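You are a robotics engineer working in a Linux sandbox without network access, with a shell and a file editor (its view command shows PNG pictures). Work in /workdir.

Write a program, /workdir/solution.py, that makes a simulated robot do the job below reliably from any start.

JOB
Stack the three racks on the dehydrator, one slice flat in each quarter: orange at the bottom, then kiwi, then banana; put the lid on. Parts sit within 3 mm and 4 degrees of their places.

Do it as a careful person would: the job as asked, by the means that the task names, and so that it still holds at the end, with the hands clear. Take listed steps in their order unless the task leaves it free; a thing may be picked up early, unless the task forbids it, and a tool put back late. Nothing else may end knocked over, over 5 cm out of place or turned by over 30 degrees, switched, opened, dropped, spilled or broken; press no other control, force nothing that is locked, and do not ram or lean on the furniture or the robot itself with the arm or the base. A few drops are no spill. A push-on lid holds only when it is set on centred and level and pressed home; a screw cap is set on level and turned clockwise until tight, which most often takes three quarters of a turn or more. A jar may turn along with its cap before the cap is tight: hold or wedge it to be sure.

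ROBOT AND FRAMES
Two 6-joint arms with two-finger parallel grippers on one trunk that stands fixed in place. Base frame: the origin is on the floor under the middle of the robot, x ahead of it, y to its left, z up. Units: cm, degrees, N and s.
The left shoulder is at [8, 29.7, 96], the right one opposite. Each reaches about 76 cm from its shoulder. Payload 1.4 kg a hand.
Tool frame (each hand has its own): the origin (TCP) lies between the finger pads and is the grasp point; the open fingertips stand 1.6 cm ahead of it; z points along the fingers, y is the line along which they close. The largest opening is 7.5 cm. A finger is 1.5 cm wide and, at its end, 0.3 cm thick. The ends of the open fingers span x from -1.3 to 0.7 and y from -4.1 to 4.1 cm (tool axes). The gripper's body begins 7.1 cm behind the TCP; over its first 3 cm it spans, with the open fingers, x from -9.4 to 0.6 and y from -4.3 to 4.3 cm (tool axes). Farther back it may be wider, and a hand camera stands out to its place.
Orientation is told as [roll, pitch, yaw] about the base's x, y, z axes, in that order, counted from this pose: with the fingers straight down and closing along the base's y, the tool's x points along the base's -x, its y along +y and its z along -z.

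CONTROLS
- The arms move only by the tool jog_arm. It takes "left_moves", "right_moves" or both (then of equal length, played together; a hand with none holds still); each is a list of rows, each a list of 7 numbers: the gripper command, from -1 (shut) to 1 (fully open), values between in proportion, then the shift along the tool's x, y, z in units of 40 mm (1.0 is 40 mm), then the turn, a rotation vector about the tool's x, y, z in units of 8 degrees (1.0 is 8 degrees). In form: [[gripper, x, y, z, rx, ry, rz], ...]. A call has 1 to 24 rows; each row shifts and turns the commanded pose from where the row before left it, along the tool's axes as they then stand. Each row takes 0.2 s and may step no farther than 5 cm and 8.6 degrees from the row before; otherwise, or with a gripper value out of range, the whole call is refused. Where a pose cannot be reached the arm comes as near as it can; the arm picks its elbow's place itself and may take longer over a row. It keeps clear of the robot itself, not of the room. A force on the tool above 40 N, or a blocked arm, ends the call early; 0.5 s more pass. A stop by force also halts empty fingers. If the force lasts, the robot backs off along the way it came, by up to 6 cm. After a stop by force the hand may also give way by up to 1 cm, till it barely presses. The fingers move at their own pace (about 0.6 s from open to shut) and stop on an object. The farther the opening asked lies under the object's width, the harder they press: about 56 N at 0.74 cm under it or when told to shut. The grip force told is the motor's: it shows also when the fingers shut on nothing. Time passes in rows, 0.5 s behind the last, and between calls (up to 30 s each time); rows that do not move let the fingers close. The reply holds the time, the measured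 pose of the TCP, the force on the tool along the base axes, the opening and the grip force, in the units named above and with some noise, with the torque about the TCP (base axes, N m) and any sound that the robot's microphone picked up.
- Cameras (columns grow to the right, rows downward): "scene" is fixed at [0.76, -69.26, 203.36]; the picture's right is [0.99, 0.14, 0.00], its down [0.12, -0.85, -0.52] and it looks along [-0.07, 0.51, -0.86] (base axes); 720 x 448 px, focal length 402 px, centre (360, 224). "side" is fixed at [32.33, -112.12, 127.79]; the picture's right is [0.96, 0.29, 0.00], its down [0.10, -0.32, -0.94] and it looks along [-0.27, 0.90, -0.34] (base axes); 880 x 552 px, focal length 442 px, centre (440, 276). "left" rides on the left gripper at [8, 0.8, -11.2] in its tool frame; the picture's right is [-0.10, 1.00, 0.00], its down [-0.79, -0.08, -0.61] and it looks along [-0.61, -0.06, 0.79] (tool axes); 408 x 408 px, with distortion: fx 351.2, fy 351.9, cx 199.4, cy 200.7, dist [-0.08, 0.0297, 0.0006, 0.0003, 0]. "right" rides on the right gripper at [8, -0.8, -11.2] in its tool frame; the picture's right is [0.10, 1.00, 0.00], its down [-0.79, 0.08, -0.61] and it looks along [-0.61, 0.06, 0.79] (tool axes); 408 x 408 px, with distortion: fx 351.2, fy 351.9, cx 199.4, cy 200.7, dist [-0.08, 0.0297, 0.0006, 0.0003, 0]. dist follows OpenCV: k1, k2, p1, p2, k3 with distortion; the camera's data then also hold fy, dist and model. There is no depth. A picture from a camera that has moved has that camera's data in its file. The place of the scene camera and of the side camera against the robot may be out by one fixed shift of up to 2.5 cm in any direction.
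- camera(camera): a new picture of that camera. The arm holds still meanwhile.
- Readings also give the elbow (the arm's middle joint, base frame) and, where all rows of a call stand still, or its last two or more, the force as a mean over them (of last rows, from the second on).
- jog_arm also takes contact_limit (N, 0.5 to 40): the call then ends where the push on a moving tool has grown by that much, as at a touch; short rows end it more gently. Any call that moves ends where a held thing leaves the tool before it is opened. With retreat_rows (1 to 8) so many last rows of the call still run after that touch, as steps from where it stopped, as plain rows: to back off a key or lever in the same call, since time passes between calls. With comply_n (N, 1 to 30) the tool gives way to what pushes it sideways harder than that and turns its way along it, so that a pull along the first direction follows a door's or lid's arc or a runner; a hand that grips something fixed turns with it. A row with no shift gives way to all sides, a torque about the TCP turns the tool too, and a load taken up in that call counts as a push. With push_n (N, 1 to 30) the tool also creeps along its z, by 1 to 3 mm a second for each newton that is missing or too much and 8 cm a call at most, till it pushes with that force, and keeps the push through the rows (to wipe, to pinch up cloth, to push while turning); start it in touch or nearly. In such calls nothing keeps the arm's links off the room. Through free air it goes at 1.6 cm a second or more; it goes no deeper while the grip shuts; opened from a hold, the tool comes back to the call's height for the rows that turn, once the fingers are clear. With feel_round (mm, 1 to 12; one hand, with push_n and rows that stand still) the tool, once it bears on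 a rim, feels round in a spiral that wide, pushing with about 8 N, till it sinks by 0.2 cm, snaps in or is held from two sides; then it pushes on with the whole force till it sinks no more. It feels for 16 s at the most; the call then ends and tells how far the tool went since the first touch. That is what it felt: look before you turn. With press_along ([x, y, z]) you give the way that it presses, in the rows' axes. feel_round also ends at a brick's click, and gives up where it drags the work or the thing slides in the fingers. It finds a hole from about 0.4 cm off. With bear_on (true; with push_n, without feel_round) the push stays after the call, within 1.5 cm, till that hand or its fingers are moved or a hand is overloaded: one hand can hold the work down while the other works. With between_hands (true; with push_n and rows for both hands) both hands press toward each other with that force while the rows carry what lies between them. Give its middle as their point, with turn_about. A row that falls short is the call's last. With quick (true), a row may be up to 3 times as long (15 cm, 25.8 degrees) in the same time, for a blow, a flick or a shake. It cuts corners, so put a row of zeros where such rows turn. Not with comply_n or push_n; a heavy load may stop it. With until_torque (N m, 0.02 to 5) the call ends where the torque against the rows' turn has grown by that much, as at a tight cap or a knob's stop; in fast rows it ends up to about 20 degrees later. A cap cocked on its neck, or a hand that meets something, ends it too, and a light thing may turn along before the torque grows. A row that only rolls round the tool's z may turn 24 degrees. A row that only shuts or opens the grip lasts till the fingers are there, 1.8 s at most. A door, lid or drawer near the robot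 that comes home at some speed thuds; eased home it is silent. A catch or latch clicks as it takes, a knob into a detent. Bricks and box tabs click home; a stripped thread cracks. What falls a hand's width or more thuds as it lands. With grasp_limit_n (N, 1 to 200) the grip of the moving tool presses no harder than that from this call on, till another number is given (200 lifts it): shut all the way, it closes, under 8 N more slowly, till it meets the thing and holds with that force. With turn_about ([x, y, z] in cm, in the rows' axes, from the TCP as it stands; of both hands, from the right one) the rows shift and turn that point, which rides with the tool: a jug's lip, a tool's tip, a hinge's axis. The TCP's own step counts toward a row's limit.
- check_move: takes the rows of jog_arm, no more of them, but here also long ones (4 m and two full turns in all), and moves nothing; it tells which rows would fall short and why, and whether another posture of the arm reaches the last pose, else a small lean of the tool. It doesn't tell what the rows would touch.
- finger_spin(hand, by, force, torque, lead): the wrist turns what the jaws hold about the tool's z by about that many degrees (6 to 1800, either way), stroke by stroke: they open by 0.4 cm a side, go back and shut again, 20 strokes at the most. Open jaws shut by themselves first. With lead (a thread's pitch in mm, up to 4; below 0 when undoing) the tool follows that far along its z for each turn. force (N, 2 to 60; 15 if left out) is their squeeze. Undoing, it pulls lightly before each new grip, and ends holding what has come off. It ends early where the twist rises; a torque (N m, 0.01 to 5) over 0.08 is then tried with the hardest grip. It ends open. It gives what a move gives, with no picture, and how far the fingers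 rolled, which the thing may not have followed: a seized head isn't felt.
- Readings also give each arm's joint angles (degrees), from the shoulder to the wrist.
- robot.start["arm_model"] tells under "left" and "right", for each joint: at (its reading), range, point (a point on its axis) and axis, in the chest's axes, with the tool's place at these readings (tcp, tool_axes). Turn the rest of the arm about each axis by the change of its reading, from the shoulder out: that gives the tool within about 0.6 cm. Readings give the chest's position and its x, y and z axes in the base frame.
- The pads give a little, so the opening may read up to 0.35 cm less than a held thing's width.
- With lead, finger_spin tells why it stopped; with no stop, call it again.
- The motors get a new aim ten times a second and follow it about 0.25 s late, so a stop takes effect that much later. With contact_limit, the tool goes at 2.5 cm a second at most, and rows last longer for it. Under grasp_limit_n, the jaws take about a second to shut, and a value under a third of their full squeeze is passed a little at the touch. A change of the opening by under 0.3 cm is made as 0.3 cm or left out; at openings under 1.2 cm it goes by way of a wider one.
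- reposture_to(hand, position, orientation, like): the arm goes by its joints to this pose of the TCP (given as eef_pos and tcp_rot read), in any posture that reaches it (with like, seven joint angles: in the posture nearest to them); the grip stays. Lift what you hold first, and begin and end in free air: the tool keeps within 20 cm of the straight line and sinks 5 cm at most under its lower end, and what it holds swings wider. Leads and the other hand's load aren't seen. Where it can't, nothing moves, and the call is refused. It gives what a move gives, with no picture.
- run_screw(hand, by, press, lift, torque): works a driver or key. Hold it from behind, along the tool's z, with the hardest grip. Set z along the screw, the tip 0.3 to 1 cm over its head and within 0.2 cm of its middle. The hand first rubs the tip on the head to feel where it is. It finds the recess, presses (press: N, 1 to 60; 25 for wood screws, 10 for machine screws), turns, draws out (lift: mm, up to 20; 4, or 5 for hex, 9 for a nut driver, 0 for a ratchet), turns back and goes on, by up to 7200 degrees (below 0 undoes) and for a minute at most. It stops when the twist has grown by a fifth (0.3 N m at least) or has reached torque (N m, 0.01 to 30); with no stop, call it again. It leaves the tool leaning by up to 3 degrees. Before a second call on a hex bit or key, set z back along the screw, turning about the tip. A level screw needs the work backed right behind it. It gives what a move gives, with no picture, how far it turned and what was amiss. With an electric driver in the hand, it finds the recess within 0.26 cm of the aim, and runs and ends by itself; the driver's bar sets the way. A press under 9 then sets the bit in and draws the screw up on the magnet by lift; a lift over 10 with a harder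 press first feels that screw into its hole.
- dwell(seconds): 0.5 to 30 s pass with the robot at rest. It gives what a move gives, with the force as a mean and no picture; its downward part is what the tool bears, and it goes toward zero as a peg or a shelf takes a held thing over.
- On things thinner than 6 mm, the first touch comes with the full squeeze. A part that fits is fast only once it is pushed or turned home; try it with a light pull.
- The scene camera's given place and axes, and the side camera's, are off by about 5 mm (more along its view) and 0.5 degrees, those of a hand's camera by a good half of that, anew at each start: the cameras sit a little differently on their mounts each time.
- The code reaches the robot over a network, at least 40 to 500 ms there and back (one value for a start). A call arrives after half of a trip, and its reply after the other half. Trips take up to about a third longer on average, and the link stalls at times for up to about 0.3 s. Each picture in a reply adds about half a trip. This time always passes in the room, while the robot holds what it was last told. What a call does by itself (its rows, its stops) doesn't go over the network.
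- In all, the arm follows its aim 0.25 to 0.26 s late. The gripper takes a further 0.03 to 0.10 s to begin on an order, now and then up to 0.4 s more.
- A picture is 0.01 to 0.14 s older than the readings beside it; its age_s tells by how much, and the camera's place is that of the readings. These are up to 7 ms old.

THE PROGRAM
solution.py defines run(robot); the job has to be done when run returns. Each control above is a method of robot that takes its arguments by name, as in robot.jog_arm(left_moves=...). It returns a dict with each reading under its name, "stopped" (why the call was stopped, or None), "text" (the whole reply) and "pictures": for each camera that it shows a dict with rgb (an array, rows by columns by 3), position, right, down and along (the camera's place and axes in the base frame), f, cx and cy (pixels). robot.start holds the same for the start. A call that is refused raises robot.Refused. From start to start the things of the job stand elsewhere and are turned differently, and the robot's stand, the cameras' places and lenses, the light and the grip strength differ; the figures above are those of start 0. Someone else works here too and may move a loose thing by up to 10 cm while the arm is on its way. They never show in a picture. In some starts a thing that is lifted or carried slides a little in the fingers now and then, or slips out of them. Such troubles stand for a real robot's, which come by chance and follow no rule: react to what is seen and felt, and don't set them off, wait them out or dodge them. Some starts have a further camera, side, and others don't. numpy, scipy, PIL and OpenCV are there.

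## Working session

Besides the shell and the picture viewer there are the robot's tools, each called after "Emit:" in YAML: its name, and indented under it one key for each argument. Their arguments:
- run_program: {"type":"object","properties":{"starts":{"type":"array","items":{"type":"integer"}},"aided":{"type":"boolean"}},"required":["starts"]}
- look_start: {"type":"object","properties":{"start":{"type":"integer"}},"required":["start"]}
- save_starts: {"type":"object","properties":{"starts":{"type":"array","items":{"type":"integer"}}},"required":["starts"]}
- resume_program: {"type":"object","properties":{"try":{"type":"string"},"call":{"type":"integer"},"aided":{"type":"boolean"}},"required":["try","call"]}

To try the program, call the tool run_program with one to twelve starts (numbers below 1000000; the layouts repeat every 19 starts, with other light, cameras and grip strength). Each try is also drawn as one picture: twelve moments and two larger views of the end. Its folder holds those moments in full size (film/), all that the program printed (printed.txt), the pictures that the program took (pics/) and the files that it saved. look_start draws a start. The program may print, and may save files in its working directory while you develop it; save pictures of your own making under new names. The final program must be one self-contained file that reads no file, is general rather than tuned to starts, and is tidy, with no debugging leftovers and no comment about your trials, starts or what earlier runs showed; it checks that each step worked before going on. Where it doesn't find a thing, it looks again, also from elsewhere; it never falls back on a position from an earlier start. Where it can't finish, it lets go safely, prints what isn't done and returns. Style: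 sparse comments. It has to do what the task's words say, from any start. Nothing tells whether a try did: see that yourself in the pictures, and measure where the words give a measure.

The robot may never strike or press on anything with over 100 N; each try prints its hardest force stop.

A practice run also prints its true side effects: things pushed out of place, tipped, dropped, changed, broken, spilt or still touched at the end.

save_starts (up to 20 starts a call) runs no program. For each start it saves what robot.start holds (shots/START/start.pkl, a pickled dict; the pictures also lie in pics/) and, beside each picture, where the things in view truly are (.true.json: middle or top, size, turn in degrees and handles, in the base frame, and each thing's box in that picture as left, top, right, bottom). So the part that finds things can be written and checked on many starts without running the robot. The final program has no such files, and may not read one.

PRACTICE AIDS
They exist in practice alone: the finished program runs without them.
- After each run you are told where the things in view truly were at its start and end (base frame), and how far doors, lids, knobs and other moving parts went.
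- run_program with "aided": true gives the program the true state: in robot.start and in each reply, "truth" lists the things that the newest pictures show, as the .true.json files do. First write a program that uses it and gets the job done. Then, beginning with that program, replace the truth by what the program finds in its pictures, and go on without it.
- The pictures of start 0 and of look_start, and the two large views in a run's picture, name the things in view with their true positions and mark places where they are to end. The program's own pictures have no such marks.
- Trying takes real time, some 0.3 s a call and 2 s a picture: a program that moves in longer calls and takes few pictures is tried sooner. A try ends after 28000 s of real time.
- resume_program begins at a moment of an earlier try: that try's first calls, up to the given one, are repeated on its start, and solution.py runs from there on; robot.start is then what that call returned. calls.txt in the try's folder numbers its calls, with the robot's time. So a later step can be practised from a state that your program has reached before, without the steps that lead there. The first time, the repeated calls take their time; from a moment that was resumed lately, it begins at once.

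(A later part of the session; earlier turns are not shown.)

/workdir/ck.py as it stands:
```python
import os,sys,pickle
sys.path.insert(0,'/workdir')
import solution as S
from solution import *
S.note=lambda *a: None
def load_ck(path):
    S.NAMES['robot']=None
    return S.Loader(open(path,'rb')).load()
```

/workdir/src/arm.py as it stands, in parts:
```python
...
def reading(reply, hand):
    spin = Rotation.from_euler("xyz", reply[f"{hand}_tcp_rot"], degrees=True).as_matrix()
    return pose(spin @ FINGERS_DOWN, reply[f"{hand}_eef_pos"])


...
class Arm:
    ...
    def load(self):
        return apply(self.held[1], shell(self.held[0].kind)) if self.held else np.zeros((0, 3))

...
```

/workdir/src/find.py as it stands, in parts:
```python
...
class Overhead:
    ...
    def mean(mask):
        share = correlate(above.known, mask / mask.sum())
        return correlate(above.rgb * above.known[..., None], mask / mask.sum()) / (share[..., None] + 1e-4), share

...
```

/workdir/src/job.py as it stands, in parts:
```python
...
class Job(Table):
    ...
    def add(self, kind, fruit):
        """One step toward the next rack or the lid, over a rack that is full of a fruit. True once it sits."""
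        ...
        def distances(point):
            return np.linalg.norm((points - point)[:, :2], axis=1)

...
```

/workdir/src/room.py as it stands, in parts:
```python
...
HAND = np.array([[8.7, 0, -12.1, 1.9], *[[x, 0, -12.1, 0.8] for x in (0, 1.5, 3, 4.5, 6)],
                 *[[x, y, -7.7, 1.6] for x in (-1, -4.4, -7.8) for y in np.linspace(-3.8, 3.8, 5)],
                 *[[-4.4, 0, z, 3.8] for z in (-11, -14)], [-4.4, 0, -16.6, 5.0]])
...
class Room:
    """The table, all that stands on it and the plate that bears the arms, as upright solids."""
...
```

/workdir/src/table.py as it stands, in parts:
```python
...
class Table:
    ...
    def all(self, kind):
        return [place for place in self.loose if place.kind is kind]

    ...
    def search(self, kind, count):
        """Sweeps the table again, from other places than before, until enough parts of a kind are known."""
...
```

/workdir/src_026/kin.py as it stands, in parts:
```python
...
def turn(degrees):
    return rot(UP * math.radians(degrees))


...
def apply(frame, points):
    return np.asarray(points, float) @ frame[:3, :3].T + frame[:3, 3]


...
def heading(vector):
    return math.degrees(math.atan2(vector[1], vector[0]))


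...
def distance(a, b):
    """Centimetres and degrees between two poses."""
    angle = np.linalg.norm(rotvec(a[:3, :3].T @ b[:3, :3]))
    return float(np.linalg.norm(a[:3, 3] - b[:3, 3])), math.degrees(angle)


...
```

View /workdir/v/g.png

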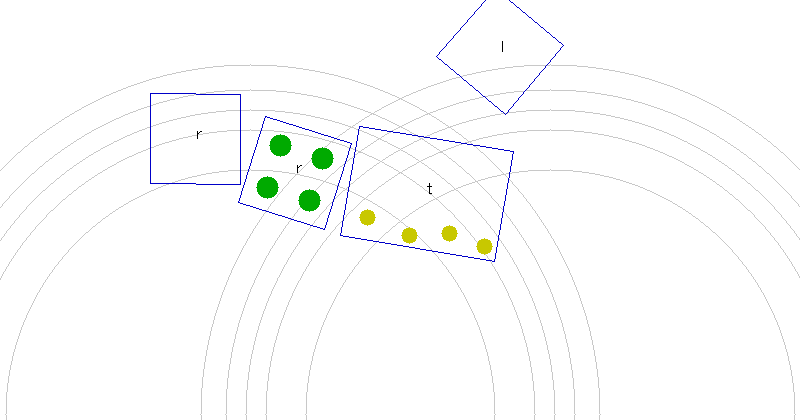

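```bash
cd /workdir && grep -n -E "TROUBLE|MOVE banana|STOP|GAVE" runs/027_start4/notes.txt | cut -c1-200; python3 - <<'E'
import pickle
L=pickle.load(open('runs/027_start4/log.pkl','rb'))
seen=set()
for i,(n,k,r) in enumerate(L):
    if n=='jog_arm':
        t=r['text'].split('\n')
        extra=[l for l in t if not any(l.startswith(p) for p in('left_','right_','time','chest'))]
        key=' | '.join(extra)
        import re
        k2=re.sub(r'[-\d.]+','#',key)
        if k2 not in seen: seen.add(k2); print(i,key[:400])
E
```

```text
102:[223 434 p59] STOP stopped in row 1 (left hand): the held thing left the tool; the commanded pose is now the measured one
113:[243 471 p63] STOP stopped in row 1 (left hand): the held thing left the tool; the commanded pose is now the measured one
148:[312 592 p78] MOVE banana left 7.96 lean 12 [31.26  9.84 75.91] to [47.75 24.47 90.21] True
158:[331 626 p82] MOVE banana left 7.54 lean 24 [29.26  3.24 75.91] to [51.95 12.8  90.21] True
168:[348 658 p86] MOVE banana left 7.41 lean 28 [25.42 -3.04 75.91] to [55.68 20.72 90.21] True
178:[367 694 p90] MOVE banana left 6.99 lean 4 [21.4  -9.24 75.9 ] to [44.02 16.53 90.2 ] True
180:[376 710 p91] TROUBLE the left hand fell short
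182:[377 712 p91] MOVE banana left 6.24 lean 12 [21.54 -9.41 75.9 ] to [44.02 16.53 90.2 ] True
184:[385 725 p92] TROUBLE the left hand fell short
186:[386 726 p92] MOVE banana left 5.13 lean 28 [21.56 -9.37 75.9 ] to [44.02 16.53 90.2 ] True
188:[394 737 p93] TROUBLE the left hand fell short
190:[395 738 p93] MOVE banana left 4.41 lean 36 [21.49 -9.39 75.9 ] to [44.02 16.53 90.2 ] True
192:[403 752 p94] TROUBLE the left hand fell short
194:[403 752 p94] MOVE banana left 3.98 lean 8 [21.71 -9.28 75.9 ] to [44.02 16.53 90.2 ] True
196:[411 768 p95] TROUBLE the left hand fell short
198:[412 769 p95] MOVE banana right 3.43 lean 40 [21.42 -9.45 75.9 ] to [44.02 16.53 90.2 ] True
200:[424 796 p96] TROUBLE the right hand fell short
202:[425 797 p96] MOVE banana right 6.95 lean 8 [21.19 -9.58 75.9 ] to [28.07 -8.76 75.9 ] False
204:[434 821 p97] TROUBLE the right hand fell short
206:[435 822 p97] MOVE banana right 5.78 lean 4 [21.16 -9.48 75.9 ] to [25.77 -7.94 75.9 ] False
208:[444 845 p98] TROUBLE the right hand fell short
210:[445 846 p98] MOVE banana right 5.61 lean 44 [21.16 -9.41 75.9 ] to [29.53 -7.83 75.9 ] False
212:[454 870 p99] TROUBLE the right hand fell short
213:[455 871 p99] GAVE UP the right hand fell short
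1 right joints allow a turn about the tool's z of: [120.0, -120.0]
3 left joints allow a turn about the tool's z of: [120.0, -120.0]
223 left joints allow a turn about the tool's z of: [110.0, -120.0] | stopped in row 1 (left hand): the held thing left the tool; the commanded pose is now the measured one
371 left hand out of reach, approached as far as the arm can: row 2 (row 2: the arm would meet the robot's body; short by 0.5 cm and 0.0 degrees) | left joints allow a turn about the tool's z of: [0.0, -120.0]
414 left hand out of reach, approached as far as the arm can: row 13 (row 13: joint 4 at its end (1 is at the shoulder); short by 0.9 cm and 2.0 degrees) | left joints allow a turn about the tool's z of: [120.0, -120.0]
419 right hand out of reach, approached as far as the arm can: row 3 (row 3: the arm would meet the robot's body; short by 0.5 cm and 0.0 degrees) | right joints allow a turn about the tool's z of: [60.0, 0.0]
```

```bash
cd /workdir && cat > t6.py <<'E'
from ck import *
import glob
j=load_ck(sorted(glob.glob('runs/027_start4/ck3*.pkl'))[-1])
L=pickle.load(open('runs/027_start4/log.pkl','rb'))
np.set_printoptions(precision=1,suppress=True)
room=Room([],j.height)
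last=None
for i,(n,k,r) in enumerate(L):
    if n=='jog_arm' and "robot's body" in r['text']:
        h='left' if 'left_moves' in k else 'right'; T=reading(r,h)
        if last is not None and distance(T,last)[1]<3: continue
        last=T; P=apply(T,HAND[:,:3]); d=room.distances(P)[:,1]-HAND[:,3]
        print(i,h,T[:3,3],r[h+'_tcp_rot'],'cam',P[0],'last',P[-1],'min %.1f'%d.min(),d.argmin(),np.array(r[h+'_joint angles']))
import re
for f in glob.glob('runs/02[5-7]_start*/log.pkl'):
    L=pickle.load(open(f,'rb'))
    s=[(i,re.search(r'\(row \d+: (.{22}).*?short by ([\d.]+)',r['text']).groups()) for i,(n,k,r) in enumerate(L) if n=='jog_arm' and 'out of reach' in r['text']]
    if s and 'start4' not in f: print(f[5:-8],s[:4])
E
python3 t6.py 2>&1 | tail -30 | cut -c1-250
```

```text
371 left [20.9 -8.9 80.6] [-1.5, -4.1, -69.7] cam [17.8  0.1 92. ] last [ 22.4 -11.8  97.4] min 0.7 6 [68.5 45.9  0.  80.  50.1 88.4 -1.1]
389 left [20.9 -7.1 81.3] [-2.2, -28.6, -89.5] cam [21.3  6.3 87.8] last [21.5 -3.  98. ] min 0.5 6 [ 64.8  25.1   0.  115.8  13.6  76.5 -22.1]
406 left [20.6 -8.8 81.5] [-2.4, -8.1, -70.1] cam [17.6  1.  92.2] last [ 22.  -10.5  98.5] min 0.5 6 [68.5 41.1  0.  86.  44.8 87.3 -1.6]
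419 right [ 21.4 -11.2  77.1] [1.5, -38.9, 108.6] cam [ 26.3 -24.7  81. ] last [ 24.  -17.7  92.8] min 0.7 20 [ 34.3  12.4   0.  150.9   6.2  52.3 -71.2]
429 right [ 21.3 -11.3  80.8] [-0.5, -7.7, 70.4] cam [ 17.7 -21.   91.6] last [21.8 -9.3 97.8] min 0.7 10 [ 52.6   9.5   0.  136.2  26.8  88.2 -17.6]
026_start8 [(1021, ('the arm would meet the', '1.4')), (1022, ('the arm would meet the', '1.0')), (1023, ('the arm would meet the', '0.6'))]
027_start12 [(701, ('the arm is stretched; ', '0.4')), (702, ('the arm is stretched; ', '0.5')), (703, ('the arm is stretched; ', '0.4')), (704, ('the arm is stretched; ', '0.4'))]
```

```bash
cd /workdir && ls runs/027_start4/ | grep -v -E '^p[0-9]+.png|^ck'; ls runs/027_start4/film | head -20; ls runs/*.png 2>/dev/null | tail -3
```

```text
calls.txt
film
film.png
log.pkl
meas.pkl
notes.txt
pics
printed.txt
solution.py
00_0s.png
01_25s.png
02_64s.png
03_89s.png
04_165s.png
05_212s.png
06_297s.png
07_375s.png
08_516s.png
09_639s.png
10_832s.png
11_880s.png
```

View /workdir/runs/027_start4/film/10_832s.png

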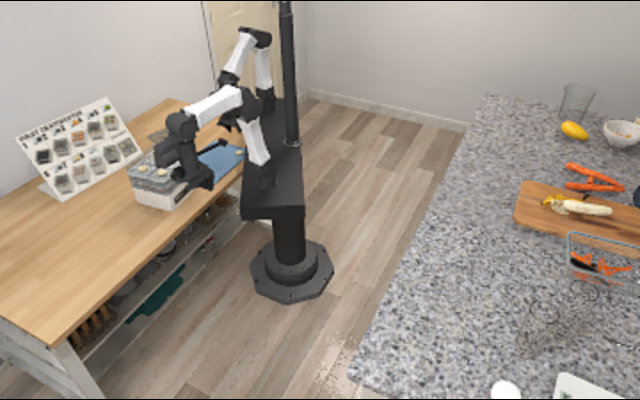

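View /workdir/start0/pics/000_side.png

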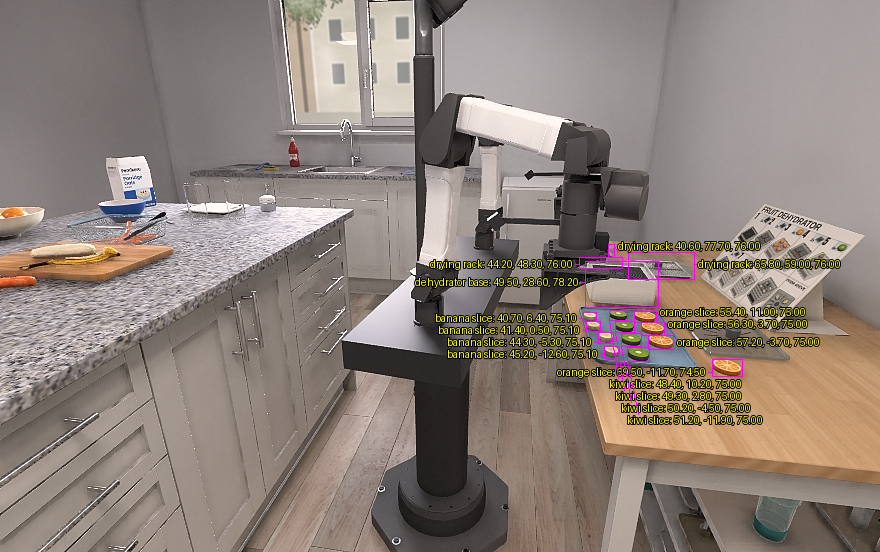

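```bash
cd /workdir && cat > mv.py <<'E'
import pickle,glob,sys,numpy as np
for f in sorted(glob.glob('runs/%s_start*/log.pkl'%sys.argv[1])):
    L=pickle.load(open(f,'rb')); last=None; p=-1; out=[]
    for i,(n,k,r) in enumerate(L):
        p+=n=='camera'
        for t in r.get('truth',[]):
            if 'base' in t['name']:
                c=np.array(t['centre'])
                if last is not None and np.linalg.norm(c-last)>.15: out.append('p%d%s'%(p,(c-last)[:2].round(1)))
                last=c
    print(f[5:-8],*out)
E
python3 mv.py 027; grep -E "base|moved|seen" runs/027_start3/notes.txt | head -40 | cut -c1-150; grep -E "base|moved|seen" runs/027_start12/notes.txt | head -30 | cut -c1-150
```

```text
027_start1
027_start10
027_start11
027_start12 p30[-0.2  0. ] p30[-0.3  0. ] p30[-0.6  0. ] p30[-0.6  0. ] p30[-0.6  0. ] p30[-0.3 -0.1]
027_start17
027_start18
027_start2
027_start3 p2[-6.7 -0.3] p3[-1.9 -0.1] p3[-0.4  0. ]
027_start4
027_start5
027_start6
027_start8
[2 3 p0] base left 1.00 225 [ 1.3 -7.4  1.5 -0.5 -0.3  0.1]
[4 6 p1] base left 1.00 222 [-0.4 -2.1 -0.8 -0.  -0.4 -0.1]
[6 9 p2] base left 1.00 235 [-0.6  0.3  0.5 -0.1  0.1  0.1]
[8 12 p3] base left 1.00 140 [-70.1  -6.7   0.4  -0.   -0.1   3.8]
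[8 12 p3] moved dehydrator [-70.1  -6.7   0.4  -0.   -0.1   3.8]
[32 48 p14] base right 1.00 223 [-13.3  18.7  12.9   2.2  -3.1  -1.4]
[34 51 p15] base right 1.00 221 [-0.   0.3  0.1 -0.3 -0.1  0.1]
[36 55 p16] base right 1.00 231 [-1.1  2.5  2.6  0.4 -0.2  0.2]
[38 58 p17] base right 1.00 219 [ 0.1 -0.5  0.3  0.1 -0.  -0.1]
[53 110 p24] moved dehydrator [-20.    1.9  -0.5   0.1   0.1   0.1]
[55 115 p25] seen rack [ 0.2 -0.3  0.3 -0.  -0.1  0. ] err[ -5. -10.  -0.] t0
[75 153 p29] seen orange [ 0.   0.  -2.6 -0.1  0.1  0. ] err[ -3. -17.  -3.] t0
[85 170 p30] moved rack [18.2 -1.5 -0.2 -0.  -0.  -0.1]
[97 189 p32] seen orange [ 0.   0.  -1.6 -0.1  0.   0. ] err[ -3. -18.  -2.] t0
[116 221 p36] seen orange [ 0.   0.  -2.3 -0.1 -0.  -0. ] err[  0. -14.  -4.] t0
[139 256 p40] seen orange [ 0.   0.   0.   0.2  0.1 -0. ] err[  2. -14.  -0.] t0
[166 296 p44] seen orange [ 0.   0.   0.1 -0.4 -0.  -0. ] err[ -4. -17.  -0.] t0
[190 340 p48] moved rack [-18.8   0.6   0.1  -0.    0.   -0.1]
[192 344 p49] seen orange [ 0.2 -1.7  1.1 -0.2 -0.2  0. ] err[-13. -12.   2.] t0
[214 375 p54] seen orange [-1.2 -1.6  1.6  0.3  0.   0. ] err[-13. -12.   2.] t0
[238 411 p59] seen rack [ 0.2 -0.   0.4 -0.1 -0.  -0. ] err[  2. -10.   2.] t0
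[260 452 p63] seen kiwi [ 0.   0.  -0.9 -0.1  0.1 -0. ] err[  1. -12.   1.] t0
[270 469 p64] moved rack [16.9 -1.   0.6  0.  -0.  -0.1]
[282 490 p66] seen kiwi [ 0.   0.  -0.7  0.   0.1  0. ] err[  1. -10.   1.] t0
[302 524 p70] seen kiwi [ 0.   0.  -0.6 -0.1  0.1  0. ] err[ -6. -13.   2.] t0
[2 4 p0] base left 1.00 230 [ 6.5  1.3  1.3 -0.2 -0.3  0.1]
[4 6 p1] base left 1.00 217 [ 0.6  0.5  1.2 -0.1 -0.5  0.1]
[6 10 p2] base left 1.00 232 [ 2.2 -0.7 -0.9  0.   0.1  0.1]
[8 12 p3] base left 1.00 214 [-0.2  0.3  0.3 -0.1 -0.1  0.1]
[32 46 p14] base right 1.00 230 [-8.5 13.6 -1.8  1.9  3.2  2.8]
[34 48 p15] base right 1.00 219 [ 0.9  2.3  1.   0.  -0.1  0.2]
[36 51 p16] base right 1.00 217 [-0.  -1.4  0.6 -0.2  0.3  0.1]
[38 53 p17] base right 1.00 227 [ 0.5 -2.6 -1.7  0.2  0.  -0. ]
[56 111 p25] seen rack [ 0.5 -0.4  0.8 -0.  -0.  -0.1] err[10.  1.  0.] t0
[72 132 p28] seen rack [ 0.5  0.3  0.6 -0.1 -0.   0. ] err[9. 1. 1.] t0
[88 153 p30] PULL base [-3.46 -0.52  0.  ] [57.97  2.63 81.34] T[56.8, 2.7, 78.2] 87 t0
[110 183 p33] seen orange [ 0.   0.  -1.7 -0.2  0.   0. ] err[ 8.  0. -2.] t0
[132 216 p37] seen orange [ 0.   0.  -2.9  0.1 -0.1  0. ] err[11.  3. -2.] t0
[151 249 p41] seen orange [ 0.   0.  -3.2 -0.  -0.2 -0. ] err[11.  1. -5.] t0
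[179 308 p46] seen orange [0.  0.  0.6 0.4 0.1 0. ] err[ 5.  2. -7.] t0
[205 341 p48] unseen after put
[221 385 p54] seen orange [ 0.   0.  -0.3 -0.  -0.  -0. ] err[ 8. -2. -8.] t0
[245 430 p59] seen orange [ 3.8 -4.2 -2.7  0.1 -0.2  0.1] err[ 14.  -7. -11.] t0
[266 458 p62] seen orange [ 0.   0.  -2.5  0.1 -0.   0. ] err[  6.  -2. -11.] t0
[293 506 p68] seen rack [-0.3  0.8  0.1  0.1  0.1  0.2] err[12.  1. -8.] t0
[318 546 p72] seen kiwi [ 0.   0.  -3.6  0.   0.1  0. ] err[  2.  -3. -12.] t0
[339 580 p76] seen kiwi [ 0.   0.  -2.8  0.1  0.1  0. ] err[  3.   4. -11.] t0
[364 624 p80] seen kiwi [ 0.   0.  -1.4  0.   0.1  0. ] err[  7.  -4. -11.] t0
[385 662 p83] seen kiwi [ 0.   0.   0.6 -0.  -0.   0. ] err[10. -2. -9.] t0
[408 703 p87] seen kiwi [ 0.   0.  -1.7  0.1  0.1  0. ] err[  1.  -1. -10.] t0
[436 748 p93] seen kiwi [ 1.   0.6 -0.2  0.1  0.1 -0. ] err[ 12.  -1. -10.] t0
[471 808 p102] seen rack [-1.4 -0.1  0.3 -0.1  0.  -0.2] err[12. -4. -9.] t0
[501 857 p110] seen banana [ 0.   0.  -2.6 -0.1  0.  -0. ] err[ -2.   1. -12.] t0
[527 904 p114] seen banana [ 0.   0.   1.2 -0.2 -0.1  0. ] err[10. -3. -9.] t0
[531 920 p115] seen banana [ 0.   0.  -1.5 -0.1 -0.2 -0. ] err[ -2.  -3. -11.] t0
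```

```bash
cd /workdir && cat fin.py && python3 fin.py 27 2>&1 | cut -c1-260
```

```text
from tools import *
import sys
def turn2(d): c,s=np.cos(np.radians(d)),np.sin(np.radians(d)); return np.array([[c,-s],[s,c]])
def final(run):
    L=pickle.load(open(rundir(run)+'/log.pkl','rb')); T=[r['truth'] for n,k,r in L if r.get('truth')]
    last=T[-1]; base=[t for TT in T for t in TT if 'base' in t['name']][-1]; B=np.array(base['centre'][:2]); R=turn2(-base['yaw'])
    on=[t for t in last if np.hypot(*(t['centre'][:2]-B))<9]
    racks=sorted([t for t in on if 'rack' in t['name']],key=lambda t:t['centre'][2]); out=[]
    lids=[t for TT in T for t in TT if 'lid' in t['name']]
    for t in racks+lids[-1:]:
        d=R@(t['centre'][:2]-B)*10; s='%s%.1f(%.0f,%.0f,%.0fd,t%d)'%(t['name'].split()[-1][0].upper(),t['centre'][2],*d,(t['yaw']-base['yaw']+45)%90-45,t['tilt'])
        for u in on:
            if 'slice' in u['name'] and -2<u['centre'][2]-t['centre'][2]<1:
                s+=' %s%.1f/%.1f'%(u['name'][0],10*np.hypot(*(abs(turn2(-t['yaw'])@(np.array(u['centre'][:2])-t['centre'][:2]))-4.38)),10*np.hypot(*(abs(R@(u['centre'][:2]-B))-4.38)))+('t%d'%u['tilt'] if u['tilt'] else '')
        out.append(s)
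    return ' | '.join(out)
if __name__=='__main__':
    r=int(sys.argv[1])
    for s in sys.argv[2:] or sorted(int(d.split('start')[1]) for d in glob.glob('runs/%03d_start*'%r)): print(s,final((r,int(s))))
1 R83.8(0,1,-1d,t0) o2.2/1.4 o1.4/0.6 o1.8/1.1 o1.1/1.8 | R87.1(0,2,0d,t0) k1.1/1.8 k1.2/1.8 k2.0/0.6 k0.6/2.0 | R90.4(-1,1,-1d,t0) b2.2/3.4 b2.9/2.8 b0.3/1.6 b0.3/0.4
2 R83.8(1,1,0d,t0) o0.8/1.1 o1.9/2.0 o1.1/0.9 o1.7/2.5 | R87.1(0,0,0d,t0) k0.3/0.3 k1.1/1.1 k1.5/1.5 k1.2/1.2 | R90.4(0,0,1d,t0) b0.9/1.5 b1.2/0.9 b0.2/1.2 b0.8/0.3
3 R83.8(-1,-1,0d,t0) o1.1/2.0 o1.4/1.1 o2.7/2.5 o1.6/1.2 | R87.1(-1,-1,0d,t0) k1.6/2.8 k2.0/3.4
4 R83.8(0,1,0d,t0) o0.3/1.5 o0.8/1.2 o0.3/1.1 o1.7/2.2 | R87.1(1,2,0d,t0) k1.2/1.5 k2.2/0.3 k0.8/1.7 k0.3/2.0 | R90.4(0,1,0d,t0) b3.1/2.9 b1.7/0.3 b1.2/1.2
5 R83.8(0,0,0d,t0) o0.2/0.2 o0.2/0.2 o0.2/0.2 o1.6/1.6 | R87.1(-0,1,0d,t0) k0.2/1.0 k1.2/0.2 k1.0/1.6 k0.8/1.3 | R90.4(0,0,0d,t0) b1.0/1.0 b2.0/2.0 b1.2/1.2 b0.2/0.2
6 R83.8(0,1,0d,t0) o2.5/1.5 o1.9/1.5 o0.9/0.5 o0.9/0.9 | R87.1(-1,1,0d,t0) k0.9/1.8 k0.5/1.9 k2.3/0.9 k1.9/0.5 | R90.4(0,0,0d,t0) b1.6/1.6 b0.5/0.5 b0.9/0.9 b0.9/0.9
8 R83.8(0,0,-1d,t0) o0.9/0.9 o0.2/1.3 o0.2/1.3 o2.0/1.1 | R87.1(-1,1,-1d,t0) k1.2/1.5 k1.2/1.0 k1.2/1.3 k1.2/1.3 | R90.4(-1,1,-1d,t0) b0.8/0.9 b1.2/0.9 b1.9/0.1 b1.2/1.3
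10 R83.8(-1,1,0d,t0) o1.8/2.4 o1.2/2.2 o1.4/2.7 o1.1/2.5 | R87.1(0,1,0d,t0) k0.6/1.6 k1.1/2.0 k1.0/0.4 k0.6/0.4 | R90.4(0,2,0d,t0) b0.4/2.2 b0.4/1.6 b1.3/1.1 b0.4/2.4
11 R83.8(-0,1,0d,t0) o0.5/0.6 o1.3/0.5 o1.5/1.9 o2.8/1.9 | R87.1(-1,1,0d,t0) k0.5/1.9 k1.3/0.5 k1.3/0.6 k0.5/1.3 | R90.4(-0,1,0d,t0) b1.3/0.5 b0.5/0.6 b1.9/1.0 b1.5/0.6
12 R83.8(0,-1,0d,t0) o0.4/1.1 o1.8/2.7 o0.6/0.4 o0.6/1.1 | R87.1(0,-2,0d,t0) k0.6/2.1 k1.4/2.4 k1.8/3.6 k0.6/2.6 | R90.4(0,-3,0d,t0) b0.6/3.1 b1.2/3.7 b2.5/4.9 b1.7/4.2
17 R83.8(1,0,0d,t0) o0.2/1.2 o2.1/3.0 o1.0/2.0 o2.2/1.3 | R87.1(0,0,0d,t0) k0.8/0.8 k0.2/0.2 k1.0/1.0 k1.0/1.0 | R90.4(0,0,0d,t0) b2.8/2.8 b0.2/0.2 b1.0/1.0
18 R83.8(-0,1,0d,t0) o1.1/1.2 o2.7/2.4 o0.6/0.4 o2.0/1.1 | R87.1(-0,1,0d,t0) k1.1/1.1 k1.1/1.2 k1.1/2.0 k1.4/1.8 | R90.4(0,0,0d,t0) b2.0/2.0 b1.1/1.1 b2.0/2.0 b1.6/1.6
```

```bash
cd /workdir && sed -n 30,50p runs/027_start17/notes.txt | cut -c1-220; cat st2.py
```

```text
[75 162 p28] MOVE orange left 5.83 lean 32 [56.57 -3.21 75.59] to [57.03 15.89 83.29] True
[77 169 p29] seen orange [ 0.   0.   2.  -0.2 -0.3 -0. ] err[ 3. -3.  2.] t0
[80 176 p29] at grasp [-0.2  0.8  0.1  0.  -0.2 -0. ] lag [ 1.5  0.3  0.1 -0.1  0.2  0.3] F [-1.1, 0.8, -0.2]
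[82 178 p29] pinch 5.58 5.34 2.70
[86 186 p30] load 1.00 37 [-0.8  0.   1.3 -0.  -0.7 -0. ] err[ 3. -4.  1.] t0 2.00
[86 186 p30] rack [-0.  -0.2  0.6  0.   0.  -0. ]
[90 193 p30] at put [ 0.3  0.2  0.6 -0.1 -0.  -0. ] F [0.3, 0.0, 0.5] T[56.7, 16.3, 82.9] 10 t0
[91 193 p31] low 196 [ 0.04 -0.14  0.47] [-0.49  0.95  0.99] [ 0.   0.3  0.1 -0.1  0.  -0. ]
[94 197 p32] laid [-0.49  1.67  0.25] true (array([4.3 , 4.25]), 0, 0.4) 1
[94 197 p32] ck
[94 197 p32] MOVE orange left 5.23 lean 36 [55.61 -9.45 75.64] to [59.55 24.28 83.34] True
[96 204 p33] seen orange [ 0.   0.   1.7 -0.3 -0.2  0. ] err[ 1. -3.  2.] t0
[100 212 p33] at grasp [-0.3 -0.4  0.3  0.1 -0.1  0.1] lag [ 2.5  0.1 -0.1 -0.2  0.5 -0.2] F [-2.1, 1.5, 0.0]
[102 214 p33] pinch 5.54 5.30 2.70
[106 221 p34] load 0.79 30 [ 0.1 -0.  -0.1 -0.  -0.6 -0. ] err[ 5. -1.  1.] t0 3.10
[106 221 p34] rack [ 0.4 -0.3  0.8  0.   0.   0.1]
[112 231 p34] at put [ 0.7  0.5 -0.2  0.   0.1  0.1] F [-0.1, 0.3, 0.3] T[59.2, 24.5, 82.8] 69 t0
[113 231 p35] low 136 [1.21 0.52 0.27] [1.21 0.52 0.27] [-0.7  0.2 -0.  -0.1  0.1 -0.1]
[116 234 p36] laid [0. 0. 0.] true (array([-4.28,  4.39]), 0, 0.4) 0
[116 234 p36] ck
[116 234 p36] MOVE orange right 4.28 lean 40 [58.18  4.51 75.7 ] to [56.16 -2.13 75.7 ] False
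import sys,re,glob,pickle,numpy as np
from ck import *
np.set_printoptions(precision=1,suppress=True,linewidth=200,sign=' ',floatmode='fixed')
def nums(s): return np.array([float(x) for x in re.findall(r'-?\d+\.?\d*',s)])
rows=[]
for run in sys.argv[1:]:
  for d in sorted(glob.glob('runs/%03d_start*'%int(run))):
    if d.endswith('023_start6'): continue
    mv=None; L=pickle.load(open(d+'/log.pkl','rb'))
    for l in open(d+'/notes.txt'):
        w=l.split()
        if len(w)<4: continue
        if w[3]=='MOVE': mv=w; to=nums(l.split(' to ')[1])[:3]
        if w[3]=='rack': rack=w[4]
        if w[3]=='load' and w[4]!='none': load=nums(l.split('[')[2])
        if w[3]=='at' and w[4]=='grasp': gr=nums(l.split('[')[2])[:3]; G=reading(L[int(w[0][1:])][2],mv[5])
        if w[3]=='at' and w[4]=='put': put=nums(l.split('[')[2])[:3]; k=int(w[0][1:]); T=reading(L[k][2],mv[5]); tp=nums(l.split('T[')[1])
        if w[3]=='laid' and mv[-1]=='True':
            n=nums(l.split('laid')[1])
            if len(n)<5: continue
            tr=L[int(w[0][1:])][2]['truth']; rk=min((t for t in tr if 'rack' in t['name']),key=lambda t:np.linalg.norm(t['centre']-to))
            ts=min((t for t in tr if mv[4] in t['name']),key=lambda t:np.linalg.norm(t['centre']-to))
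            te=turn(rk['yaw'])@[*(n[3:5]-4.38*np.sign(n[3:5])),0]*10
            H=turn(-(heading(T[:3,1])-90)); 
            r=dict(kind=mv[4],lean=int(mv[8]),meas=(H@[*n[:2],0])[:2],true=(H@te)[:2],put=-(H@T[:3,:3]@put),rel=(H@(ts['centre']-tp[:3]))*10,load=H@T[:3,:3]@FINGERS_DOWN@rot([0,np.radians(int(mv[8])),0])@load[:3],gr=-(turn(90-heading(G[:3,1]))@G[:3,:3]@gr))
            rows.append(r); r['s']=' '.join(map(str,(d[9:],w[2],mv[4][0],mv[8],'meas',r['meas'],'true',r['true'],'hand',r['put'],'release',r['rel'],'load',load[:3],load[4:5],rack)))
for k in ('orange','kiwi','banana'):
    R=sorted([r for r in rows if r['kind']==k],key=lambda r:r['lean'])
    if len(rows)<70:
        for r in R: print(r['s'])
    for key in('meas','true','put','rel'): print(k,key,np.mean([r[key] for r in R],0),np.std([r[key] for r in R],0))
    print(' meas-true',np.mean([r['meas']-r['true'] for r in R],0),np.std([r['meas']-r['true'] for r in R],0),'true-hand',np.std([r['true']-r['put'][:2] for r in R],0))
    for nm,f in (('true',lambda r:r['true']),('meas-true',lambda r:r['meas']-r['true']),('hand',lambda r:r['put'][:2]),('release',lambda r:r['rel'][:2]),('true-hand-rel',lambda r:r['true']-r['put'][:2]-r['rel'][:2])):
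        A=np.array([f(r) for r in R]); A=A[abs(A).max(1)<6]
        if len(A): print(k,nm,len(A),'mean',A.mean(0),'sd',A.std(0),end=' | ')
    print()
```

```bash
cd /workdir && cat > st3.py <<'E'
import sys,re,glob,pickle,numpy as np
from ck import *
np.set_printoptions(precision=1,suppress=True,linewidth=200,sign=' ',floatmode='fixed')
def nums(s): return np.array([float(x) for x in re.findall(r'-?\d+\.?\d*',s)])
rows=[]
for run in sys.argv[1:]:
  for d in sorted(glob.glob('runs/%03d_start*'%int(run))):
    mv=None; L=pickle.load(open(d+'/log.pkl','rb'))
    for l in open(d+'/notes.txt'):
        w=l.split()
        if len(w)<4: continue
        if w[3]=='MOVE': mv=w; to=nums(l.split(' to ')[1])[:3]; low=None
        if w[3]=='low' and w[4]!='none': low=nums(l.split('low')[1])
        if w[3]=='load' and w[4]!='none': load=nums(l.split('[')[2])
        if w[3]=='at' and w[4]=='put': put=nums(l.split('[')[2])[:3]; k=int(w[0][1:]); T=reading(L[k][2],mv[5]); tp=nums(l.split('T[')[1])
        if w[3]=='laid' and mv[-1]=='True':
            n=nums(l.split('laid')[1])
            if len(n)<5: continue
            tr=L[int(w[0][1:])][2]['truth']; rk=min((t for t in tr if 'rack' in t['name']),key=lambda t:np.linalg.norm(t['centre']-to))
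            ts=min((t for t in tr if mv[4] in t['name']),key=lambda t:np.linalg.norm(t['centre']-to))
            te=turn(rk['yaw'])@[*(n[3:5]-4.38*np.sign(n[3:5])),0]*10
            H=turn(-(heading(T[:3,1])-90)); nan=np.full(2,np.nan)
            rows.append(dict(id=d[9:]+' '+w[2],kind=mv[4],lean=int(mv[8]),meas=(H@[*n[:2],0])[:2] if n[-1] else nan,true=(H@te)[:2],hand=-(H@T[:3,:3]@put)[:2],rel=(H@(ts['centre']-tp[:3]))[:2]*10,
               low1=nan if low is None else (H@low[1:4])[:2],low2=nan if low is None or (low[1:4]==low[4:7]).all() else (H@low[4:7])[:2],load=load,tilt=tp[-1],drop=(ts['centre'][2]-tp[2])*10))
for k in ('orange','kiwi','banana'):
    R=[r for r in rows if r['kind']==k]
    for e in ('true','meas','meas-true','hand','rel','meas-hand','meas-low1','meas-low2','true-low1','true-low2','true-rel-low2','true-rel-hand'):
        A=np.array([eval(e,{},r) for r in R]); A=A[abs(A).max(1)<6]
        if len(A): print(k[0],e,len(A),A.mean(0),A.std(0),end=' | ')
    print()
for r in rows:
    if np.linalg.norm(r['true'])>2.7: print(r['id'],r['kind'][0],r['lean'],*['%s%s'%(k,r[k]) for k in('true','meas','hand','low2','rel')],r['load'][[0,1,2,4]],r['tilt'],round(r['drop']))
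E
python3 st3.py 27 2>&1 | cut -c1-700
```

```text
o true 55 [-0.4  0.2] [ 1.4  0.9] | o meas 40 [-0.3  0.4] [ 1.2  0.7] | o meas-true 40 [ 0.1  0.2] [ 0.5  0.5] | o hand 56 [ 0.1  0.0] [ 0.4  0.4] | o rel 56 [ 0.1  0.0] [ 0.4  0.4] | o meas-hand 40 [-0.4  0.3] [ 1.2  0.6] | o meas-low1 38 [-0.8  0.0] [ 1.2  0.4] | o meas-low2 36 [ 0.3 -0.0] [ 1.0  0.3] | o true-low1 49 [-0.8 -0.1] [ 1.7  0.6] | o true-low2 44 [-0.1 -0.2] [ 1.2  0.6] | o true-rel-low2 44 [-0.1 -0.2] [ 1.2  0.6] | o true-rel-hand 55 [-0.5  0.1] [ 1.4  0.9] | 
k true 53 [-0.2  0.3] [ 1.1  1.0] | k meas 47 [-0.0  0.4] [ 0.9  0.9] | k meas-true 47 [ 0.1  0.0] [ 0.5  0.5] | k hand 53 [ 0.1 -0.0] [ 0.4  0.4] | k rel 53 [ 0.1  0.1] [ 0.4  0.3] | k meas-hand 47 [-0.1  0.4] [ 0.9  0.8] | k meas-low1 45 [-0.4 -0.0] [ 0.7  0.4] | k meas-low2 44 [ 0.2 -0.0] [ 0.7  0.2] | k true-low1 51 [-0.6 -0.1] [ 0.9  0.6] | k true-low2 50 [ 0.1 -0.0] [ 1.0  0.6] | k true-rel-low2 50 [-0.1 -0.1] [ 1.0  0.5] | k true-rel-hand 53 [-0.4  0.3] [ 1.0  1.0] | 
b true 46 [-0.3  0.2] [ 1.1  1.1] | b meas 44 [ 0.1  0.5] [ 0.9  1.0] | b meas-true 44 [ 0.4  0.3] [ 0.5  0.6] | b hand 46 [-0.0  0.1] [ 0.5  0.4] | b rel 46 [-0.0  0.0] [ 0.6  0.6] | b meas-hand 44 [ 0.1  0.4] [ 0.8  1.0] | b meas-low1 44 [-0.1 -0.0] [ 0.7  0.5] | b meas-low2 35 [-0.1 -0.1] [ 0.9  0.4] | b true-low1 46 [-0.5 -0.3] [ 0.9  0.8] | b true-low2 35 [-0.4 -0.3] [ 1.1  0.6] | b true-rel-low2 35 [-0.4 -0.3] [ 0.9  0.6] | b true-rel-hand 46 [-0.3  0.1] [ 0.9  1.0] | 
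start1 p40] o 36 true[ 7.4  0.1] meas[ nan  nan] hand[ 0.6 -0.9] low2[ nan  nan] rel[ 0.7  0.7] [ 0.8  0.0  3.1 -0.2] 0.0 -4
start1 p44] o 24 true[-3.7 -0.1] meas[-3.6  0.8] hand[ 0.1  0.8] low2[-2.2  0.9] rel[ 0.0  0.0] [ 5.0 -0.1 -1.8  5.1] 0.0 -8
start1 p104] b 20 true[-0.1 -2.8] meas[ 1.3 -1.5] hand[ 0.3  0.2] low2[ nan  nan] rel[-1.0 -0.0] [-2.5  0.1  1.6  1.9] 0.0 -2
start11 p32] o 28 true[-1.5  2.3] meas[-1.2  1.4] hand[ 0.2  0.4] low2[-0.5  0.9] rel[ 0.5  0.9] [-1.2  0.1  0.1 -0.5] 0.0 -3
start12 p40] o 32 true[-2.8 -0.1] meas[-2.0  0.1] hand[ 0.1 -0.6] low2[-4.1 -0.0] rel[ 0.0  0.0] [ 1.4  0.1 -0.3  0.5] 0.0 -1
start12 p79] k 32 true[-1.8  2.7] meas[-2.2  2.9] hand[ 0.6 -0.2] low2[-2.8  2.9] rel[ 0.0  0.0] [ 4.4  0.2  1.1  0.1] 0.0 -2
start12 p126] b 36 true[-2.2  1.6] meas[-1.6  2.4] hand[ 0.0 -0.2] low2[ nan  nan] rel[ 1.0 -0.3] [ 0.5  0.2  3.0 -0.5] 1.0 -7
start17 p67] k 24 true[-1.1  2.9] meas[-1.1  2.3] hand[ 0.1 -0.1] low2[-0.4  2.1] rel[ 0.0  0.0] [-1.7 -0.1 -0.8  0.4] 1.0 -3
start17 p84] k 28 true[ 2.7 -1.1] meas[ 2.1 -0.8] hand[ 0.6 -0.2] low2[ 0.5 -0.8] rel[ 0.0  0.0] [ 0.2 -0.1  1.3  0.4] 0.0 -2
start17 p89] k 24 true[ 3.6 -2.7] meas[ 3.3 -3.1] hand[-0.1  0.0] low2[ 3.3 -3.2] rel[ 0.0  0.0] [-6.0  1.8  4.4 -1.9] 0.0 0
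start17 p131] b 16 true[ 0.2  2.8] meas[ 0.5  2.6] hand[-0.5  0.6] low2[ nan  nan] rel[ 1.1  2.0] [ 1.0 -0.3  1.1  1.2] 0.0 -2
start18 p32] o 32 true[ 3.2 -1.1] meas[ nan  nan] hand[ 0.7  0.2] low2[ nan  nan] rel[ 0.0  0.0] [ 0.1 -0.1  0.0 -0.2] 1.0 -6
start3 p43] o 36 true[ 1.1  2.7] meas[ nan  nan] hand[-0.3 -0.2] low2[ 1.6  2.3] rel[ 0.0  0.0] [ 1.5  0.2  0.2 -0.2] 0.0 -1
start3 p47] o 32 true[ 3.3  0.4] meas[ 2.5  0.4] hand[ 0.3 -1.0] low2[ 1.3  0.5] rel[ 0.0  0.0] [ 0.1  0.1  0.2 -0.2] 0.0 -2
start4 p82] b 12 true[-2.7 -1.5] meas[-2.5 -1.3] hand[-0.1 -0.2] low2[ 0.6  0.4] rel[-1.8 -2.2] [ 1.1 -0.1 -0.4  1.7] 0.0 -3
```

```bash
cd /workdir && ls start0 start0/pics shots/0 shots/0/pics 2>/dev/null | head -40; python3 -c "
import json,glob
f=glob.glob('shots/0/**/*scene*.true.json',recursive=True)[0]; d=json.load(open(f)); print(type(d), str(d)[:1500])"; cat runs/027_start12/printed.txt | head -30 | cut -c1-300
```

```text
shots/0:
pics
start.pkl

shots/0/pics:
000_left.json
000_left.png
000_left.true.json
000_right.json
000_right.png
000_right.true.json
000_scene.json
000_scene.png
000_scene.true.json
000_side.json
000_side.png
000_side.true.json

start0:
pics

start0/pics:
000_left.json
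000_left.png
000_right.json
000_right.png
000_scene.json
000_scene.png
000_side.json
000_side.png
<class 'dict'> {'time_s': 0.0, 'things': [{'name': 'dehydrator base', 'centre': [49.5, 28.6, 78.2], 'size': [18.0, 18.0, 8.5], 'yaw': 95.0, 'tilt': 0, 'foot_top_z': [74.0, 82.5], 'box': [493, 167, 554, 220]}, {'name': 'drying rack', 'centre': [44.2, 48.3, 76.0], 'size': [18.0, 18.0, 4.0], 'yaw': -81.0, 'tilt': 0, 'foot_top_z': [74.0, 78.0], 'box': [478, 137, 532, 176]}, {'name': 'orange slice', 'centre': [55.4, 11.0, 75.0], 'size': [5.5, 5.5, 1.1], 'yaw': 97.0, 'tilt': 0, 'foot_top_z': [74.5, 75.6], 'box': [530, 233, 546, 247]}, {'name': 'orange slice', 'centre': [56.3, 3.7, 75.0], 'size': [5.5, 5.5, 1.1], 'yaw': 147.0, 'tilt': 0, 'foot_top_z': [74.5, 75.6], 'box': [534, 251, 551, 266]}, {'name': 'orange slice', 'centre': [57.2, -3.7, 75.0], 'size': [5.5, 5.5, 1.1], 'yaw': -163.0, 'tilt': 0, 'foot_top_z': [74.5, 75.6], 'box': [538, 269, 555, 285]}, {'name': 'orange slice', 'centre': [69.5, -11.7, 74.5], 'size': [5.5, 5.5, 1.1], 'yaw': -106.0, 'tilt': 0, 'foot_top_z': [74.0, 75.1], 'box': [577, 297, 595, 313]}, {'name': 'drying rack', 'centre': [65.8, 59.0, 76.0], 'size': [18.0, 18.0, 4.0], 'yaw': -84.0, 'tilt': 0, 'foot_top_z': [74.0, 78.0], 'box': [530, 124, 583, 163]}, {'name': 'kiwi slice', 'centre': [48.4, 10.2, 75.0], 'size': [4.6, 4.6, 1.1], 'yaw': 97.0, 'tilt': 0, 'foot_top_z': [74.5, 75.6], 'box': [512, 233, 525, 245]}, {'name': 'kiwi slice', 'centre': [49.3, 2.8, 75.0], 'size': [4.6, 4.6, 1.1], 'yaw': 147.0, 'tilt': 0, 'foot_top_z': [74.5, 75.6], 'box': [515, 251, 529, 264]}, {'nam
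```

View /workdir/runs/027_start12/film.png

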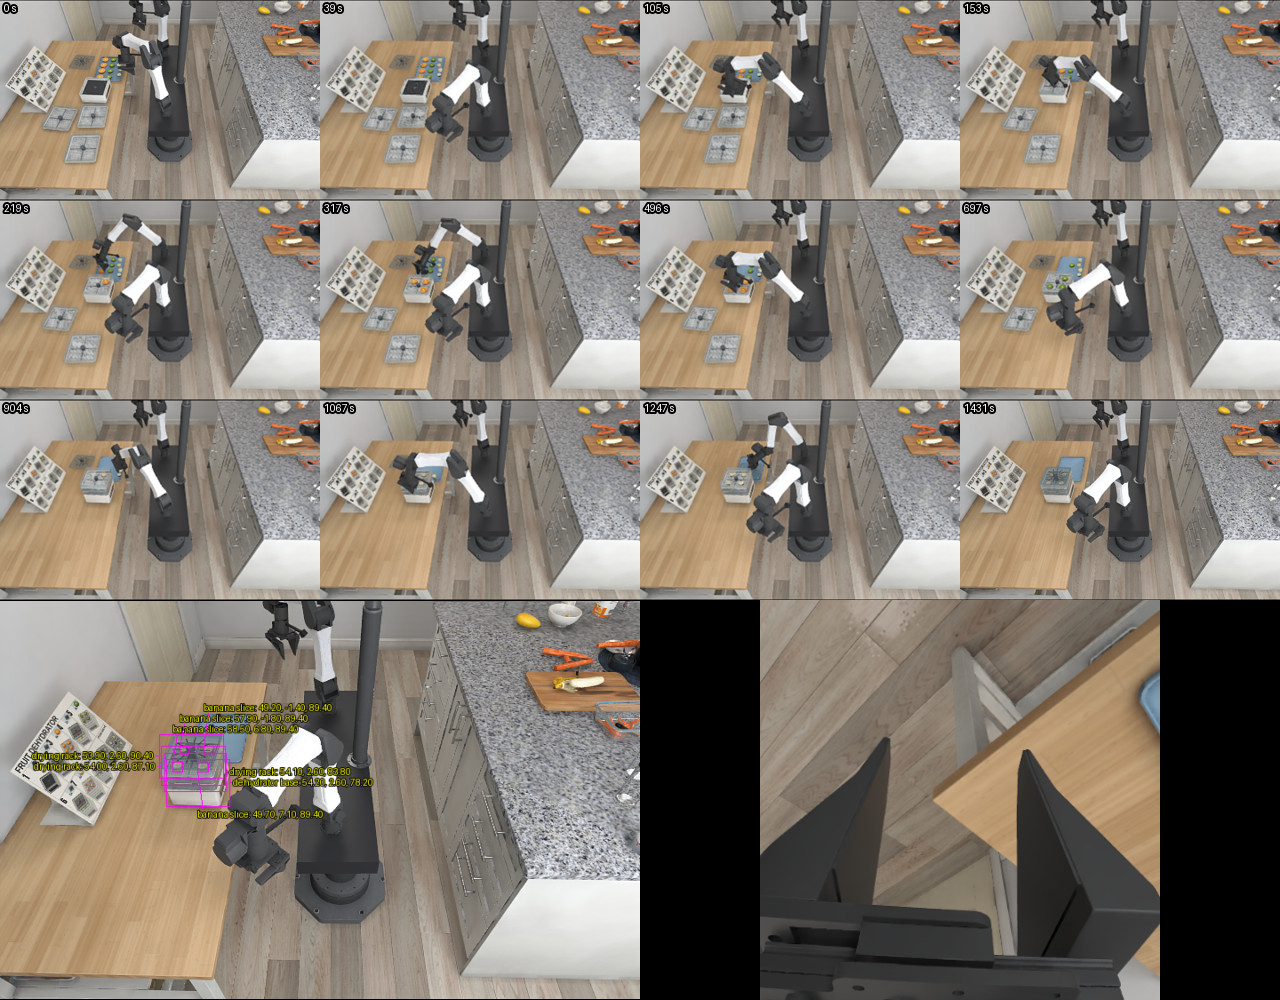

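```bash
cd /workdir && cat > st4.py <<'E'
from ck import *
import glob
np.set_printoptions(precision=1,suppress=True,linewidth=200,sign=' ',floatmode='fixed')
A=[]
for run in sys.argv[1:]:
  for d in sorted(glob.glob('runs/%03d_start*'%int(run))):
    j=load_ck(max(glob.glob(d+'/ck*.pkl'),key=lambda f:int(f.split('ck')[-1][:-4])))
    if len(j.stack)<4: continue
    L=pickle.load(open(d+'/log.pkl','rb')); T=[r['truth'] for n,k,r in L if r.get('truth')]
    B=np.array([t for TT in T for t in TT if 'base' in t['name']][-1]['centre']); H=turn(-heading(B-j.left.kin.foot))
    racks=sorted([t['centre'] for t in T[-1] if 'rack' in t['name']],key=lambda c:c[2])
    tr=np.array([(H@(c-B))[:2]*10 for c in racks]); es=np.array([(H@(p.centre-j.stack[0].centre))[:2]*10 for p in j.stack[1:4]+j.all(Lid)[:1]])
    print(d[9:],tr.ravel(),es.ravel()); 
    if not d.endswith('12'): A.append([tr,es[:3]])
A=np.array(A); print(A.mean(0).reshape(2,-1),(A[:,0]-A[:,1]).std(0).ravel(),A[:,0].std(0).ravel())
E
python3 st4.py 27 2>&1 | cut -c1-200; grep -h -E "lower|sits|load|MOVE lid|TROUBLE" runs/027_start11/notes.txt | tail -22 | cut -c1-170
```

```text
start1 [ 1.0  0.1  2.0  0.1  0.9  1.0] [ 0.2 -0.2  1.3  0.3  1.6  0.7  0.9 -0.1]
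start10 [ 0.5  1.3  0.9  0.4  1.8  0.8] [-0.5 -0.3  0.3  0.7  1.5  0.5  3.1  0.3]
start11 [ 1.0 -0.2  1.2  0.7  1.0 -0.2] [ 0.1  0.3  0.5  0.7  0.4  0.4  0.9 -0.3]
start12 [-0.9 -0.5 -1.7 -1.0 -2.6 -1.5] [ 6.1  0.2  5.3  0.7  4.8  2.4  4.1  2.7]
start17 [ 0.2 -1.0  0.0  0.0  0.0  0.0] [   0.1   -0.2    0.5    0.2   -0.1    1.3  310.8 -363.0]
start18 [ 1.0  0.3  1.0  0.3  0.0  0.0] [ 0.8  0.7  0.1  1.3 -0.4 -0.5 -0.3 -0.8]
start2 [ 1.0 -0.3  0.0  0.0  0.0  0.0] [-0.0  0.8 -0.2  1.1  0.4  0.5  0.6 -0.1]
start4 [ 1.2 -0.7  1.5 -1.7  1.2 -0.7] [  -0.1    0.6    0.6   -0.2    0.0    0.5  184.6 -435.7]
start5 [ 0.0  0.0  1.0 -0.2  0.0  0.0] [-0.4  0.5  0.5  0.8 -0.1  0.7  0.2  0.2]
start6 [ 1.0  0.2  0.8  1.2  0.0  0.0] [-0.0  0.3  0.5  0.5  0.4  0.6  0.4  0.4]
start8 [ 0.0  0.0  1.2  0.7  1.2  0.7] [-0.1  0.2  0.3  1.5  1.2  1.0  0.6  0.2]
[[ 0.7 -0.0  0.9  0.2  0.6  0.2]
 [ 0.0  0.3  0.4  0.7  0.5  0.6]] [ 0.4  0.8  0.4  0.6  0.5  0.6] [ 0.4  0.6  0.6  0.7  0.7  0.5]
[351 630 p84] load 0.86 31 [ 0.2  0.1  0.5 -0.   0.3 -0. ] err[-2. -2.  2.] t0 1.00
[368 661 p88] load 0.86 30 [ 1.4  0.1 -0.5  0.   1.6  0. ] err[-1. -1.  1.] t0 0.80
[391 706 p92] load 1.00 39 [ 2.8 -0.1 -2.5  0.1 -1.6  0. ] err[-7. -3.  1.] t1 0.90
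[412 748 p95] load 1.00 37 [-0.2  0.1 -0.3 -0.   1.4 -0. ] err[-1. -1.  2.] t1 1.10
[423 761 p98] MOVE lid left 7.25 lean 24 [54.6   5.8  75.73] to [35.59 36.72 93.43] True
[434 785 p100] load 0.96 67 [-1.1 -0.5  1.  -0.1 -0.3 -0. ] None 26.70
[438 790 p100] lower [-2.7  0.3 -5.  -0.4 -0.2  0. ] 0.56 F [-1.5, -1.0, 10.1]
[439 792 p100] lower [-3.   0.7 -5.4 -0.5 -0.5  0. ] 0.61 F [-1.3, -1.1, 2.4]
[440 792 p101] load 0.93 63 [ 2.   0.6  0.8 -0.6  0.4  3.9] None 26.00
[440 792 p101] sits [0.24 0.16 0.7 ] [0.69 0.69 0.72 0.71] T[35.8, 37.0, 90.4] 77 t0 T[35.7, 37.0, 78.2] 77 t0
[440 792 p101] TROUBLE the lid did not go down
[444 800 p102] load 0.99 67 [ 0.1  0.  -0.1 -0.  -0.   0. ] None 26.00
[451 809 p102] lower [-2.1 -0.4 -4.4  0.3 -0.   0.1] 0.49 F [0.6, -0.1, -1.3]
[452 810 p102] lower [-1.3 -0.1 -1.8  0.2 -0.1  0. ] 0.21 F [1.6, 0.2, 2.3]
[453 810 p103] load 0.99 67 [ 0.   0.  -0.   0.1 -0.1  0. ] None 26.10
[460 823 p105] MOVE lid left 7.26 lean 24 [54.66  5.78 75.97] to [35.63 36.65 93.47] True
[472 846 p107] load 0.94 66 [-1.7 -0.7  0.9 -0.1 -0.3  0.1] None 27.80
[477 853 p107] lower [-0.8  0.7 -1.3  0.1  0.1 -0.1] 0.15 F [0.1, 0.4, -0.7]
[478 855 p107] lower [-1.1 -0.2 -0.   0.  -0.   0.1] 0.04 F [-0.6, 0.5, 3.0]
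[479 855 p108] load 0.96 67 [-0.1 -0.   0.1 -0.  -0.   0. ] None 27.30
[479 855 p108] sits [0.09 0.02 0.05] [0.06 0.05 0.04 0.05] T[35.8, 37.0, 90.4] 77 t0 T[35.7, 37.0, 78.2] 77 t0
[483 860 p109] sits [ 0.05  0.15 -0.04] [-0.02 -0.04 -0.05 -0.03] T[35.8, 37.0, 90.4] 77 t0 T[35.7, 37.0, 78.2] 77 t0
```

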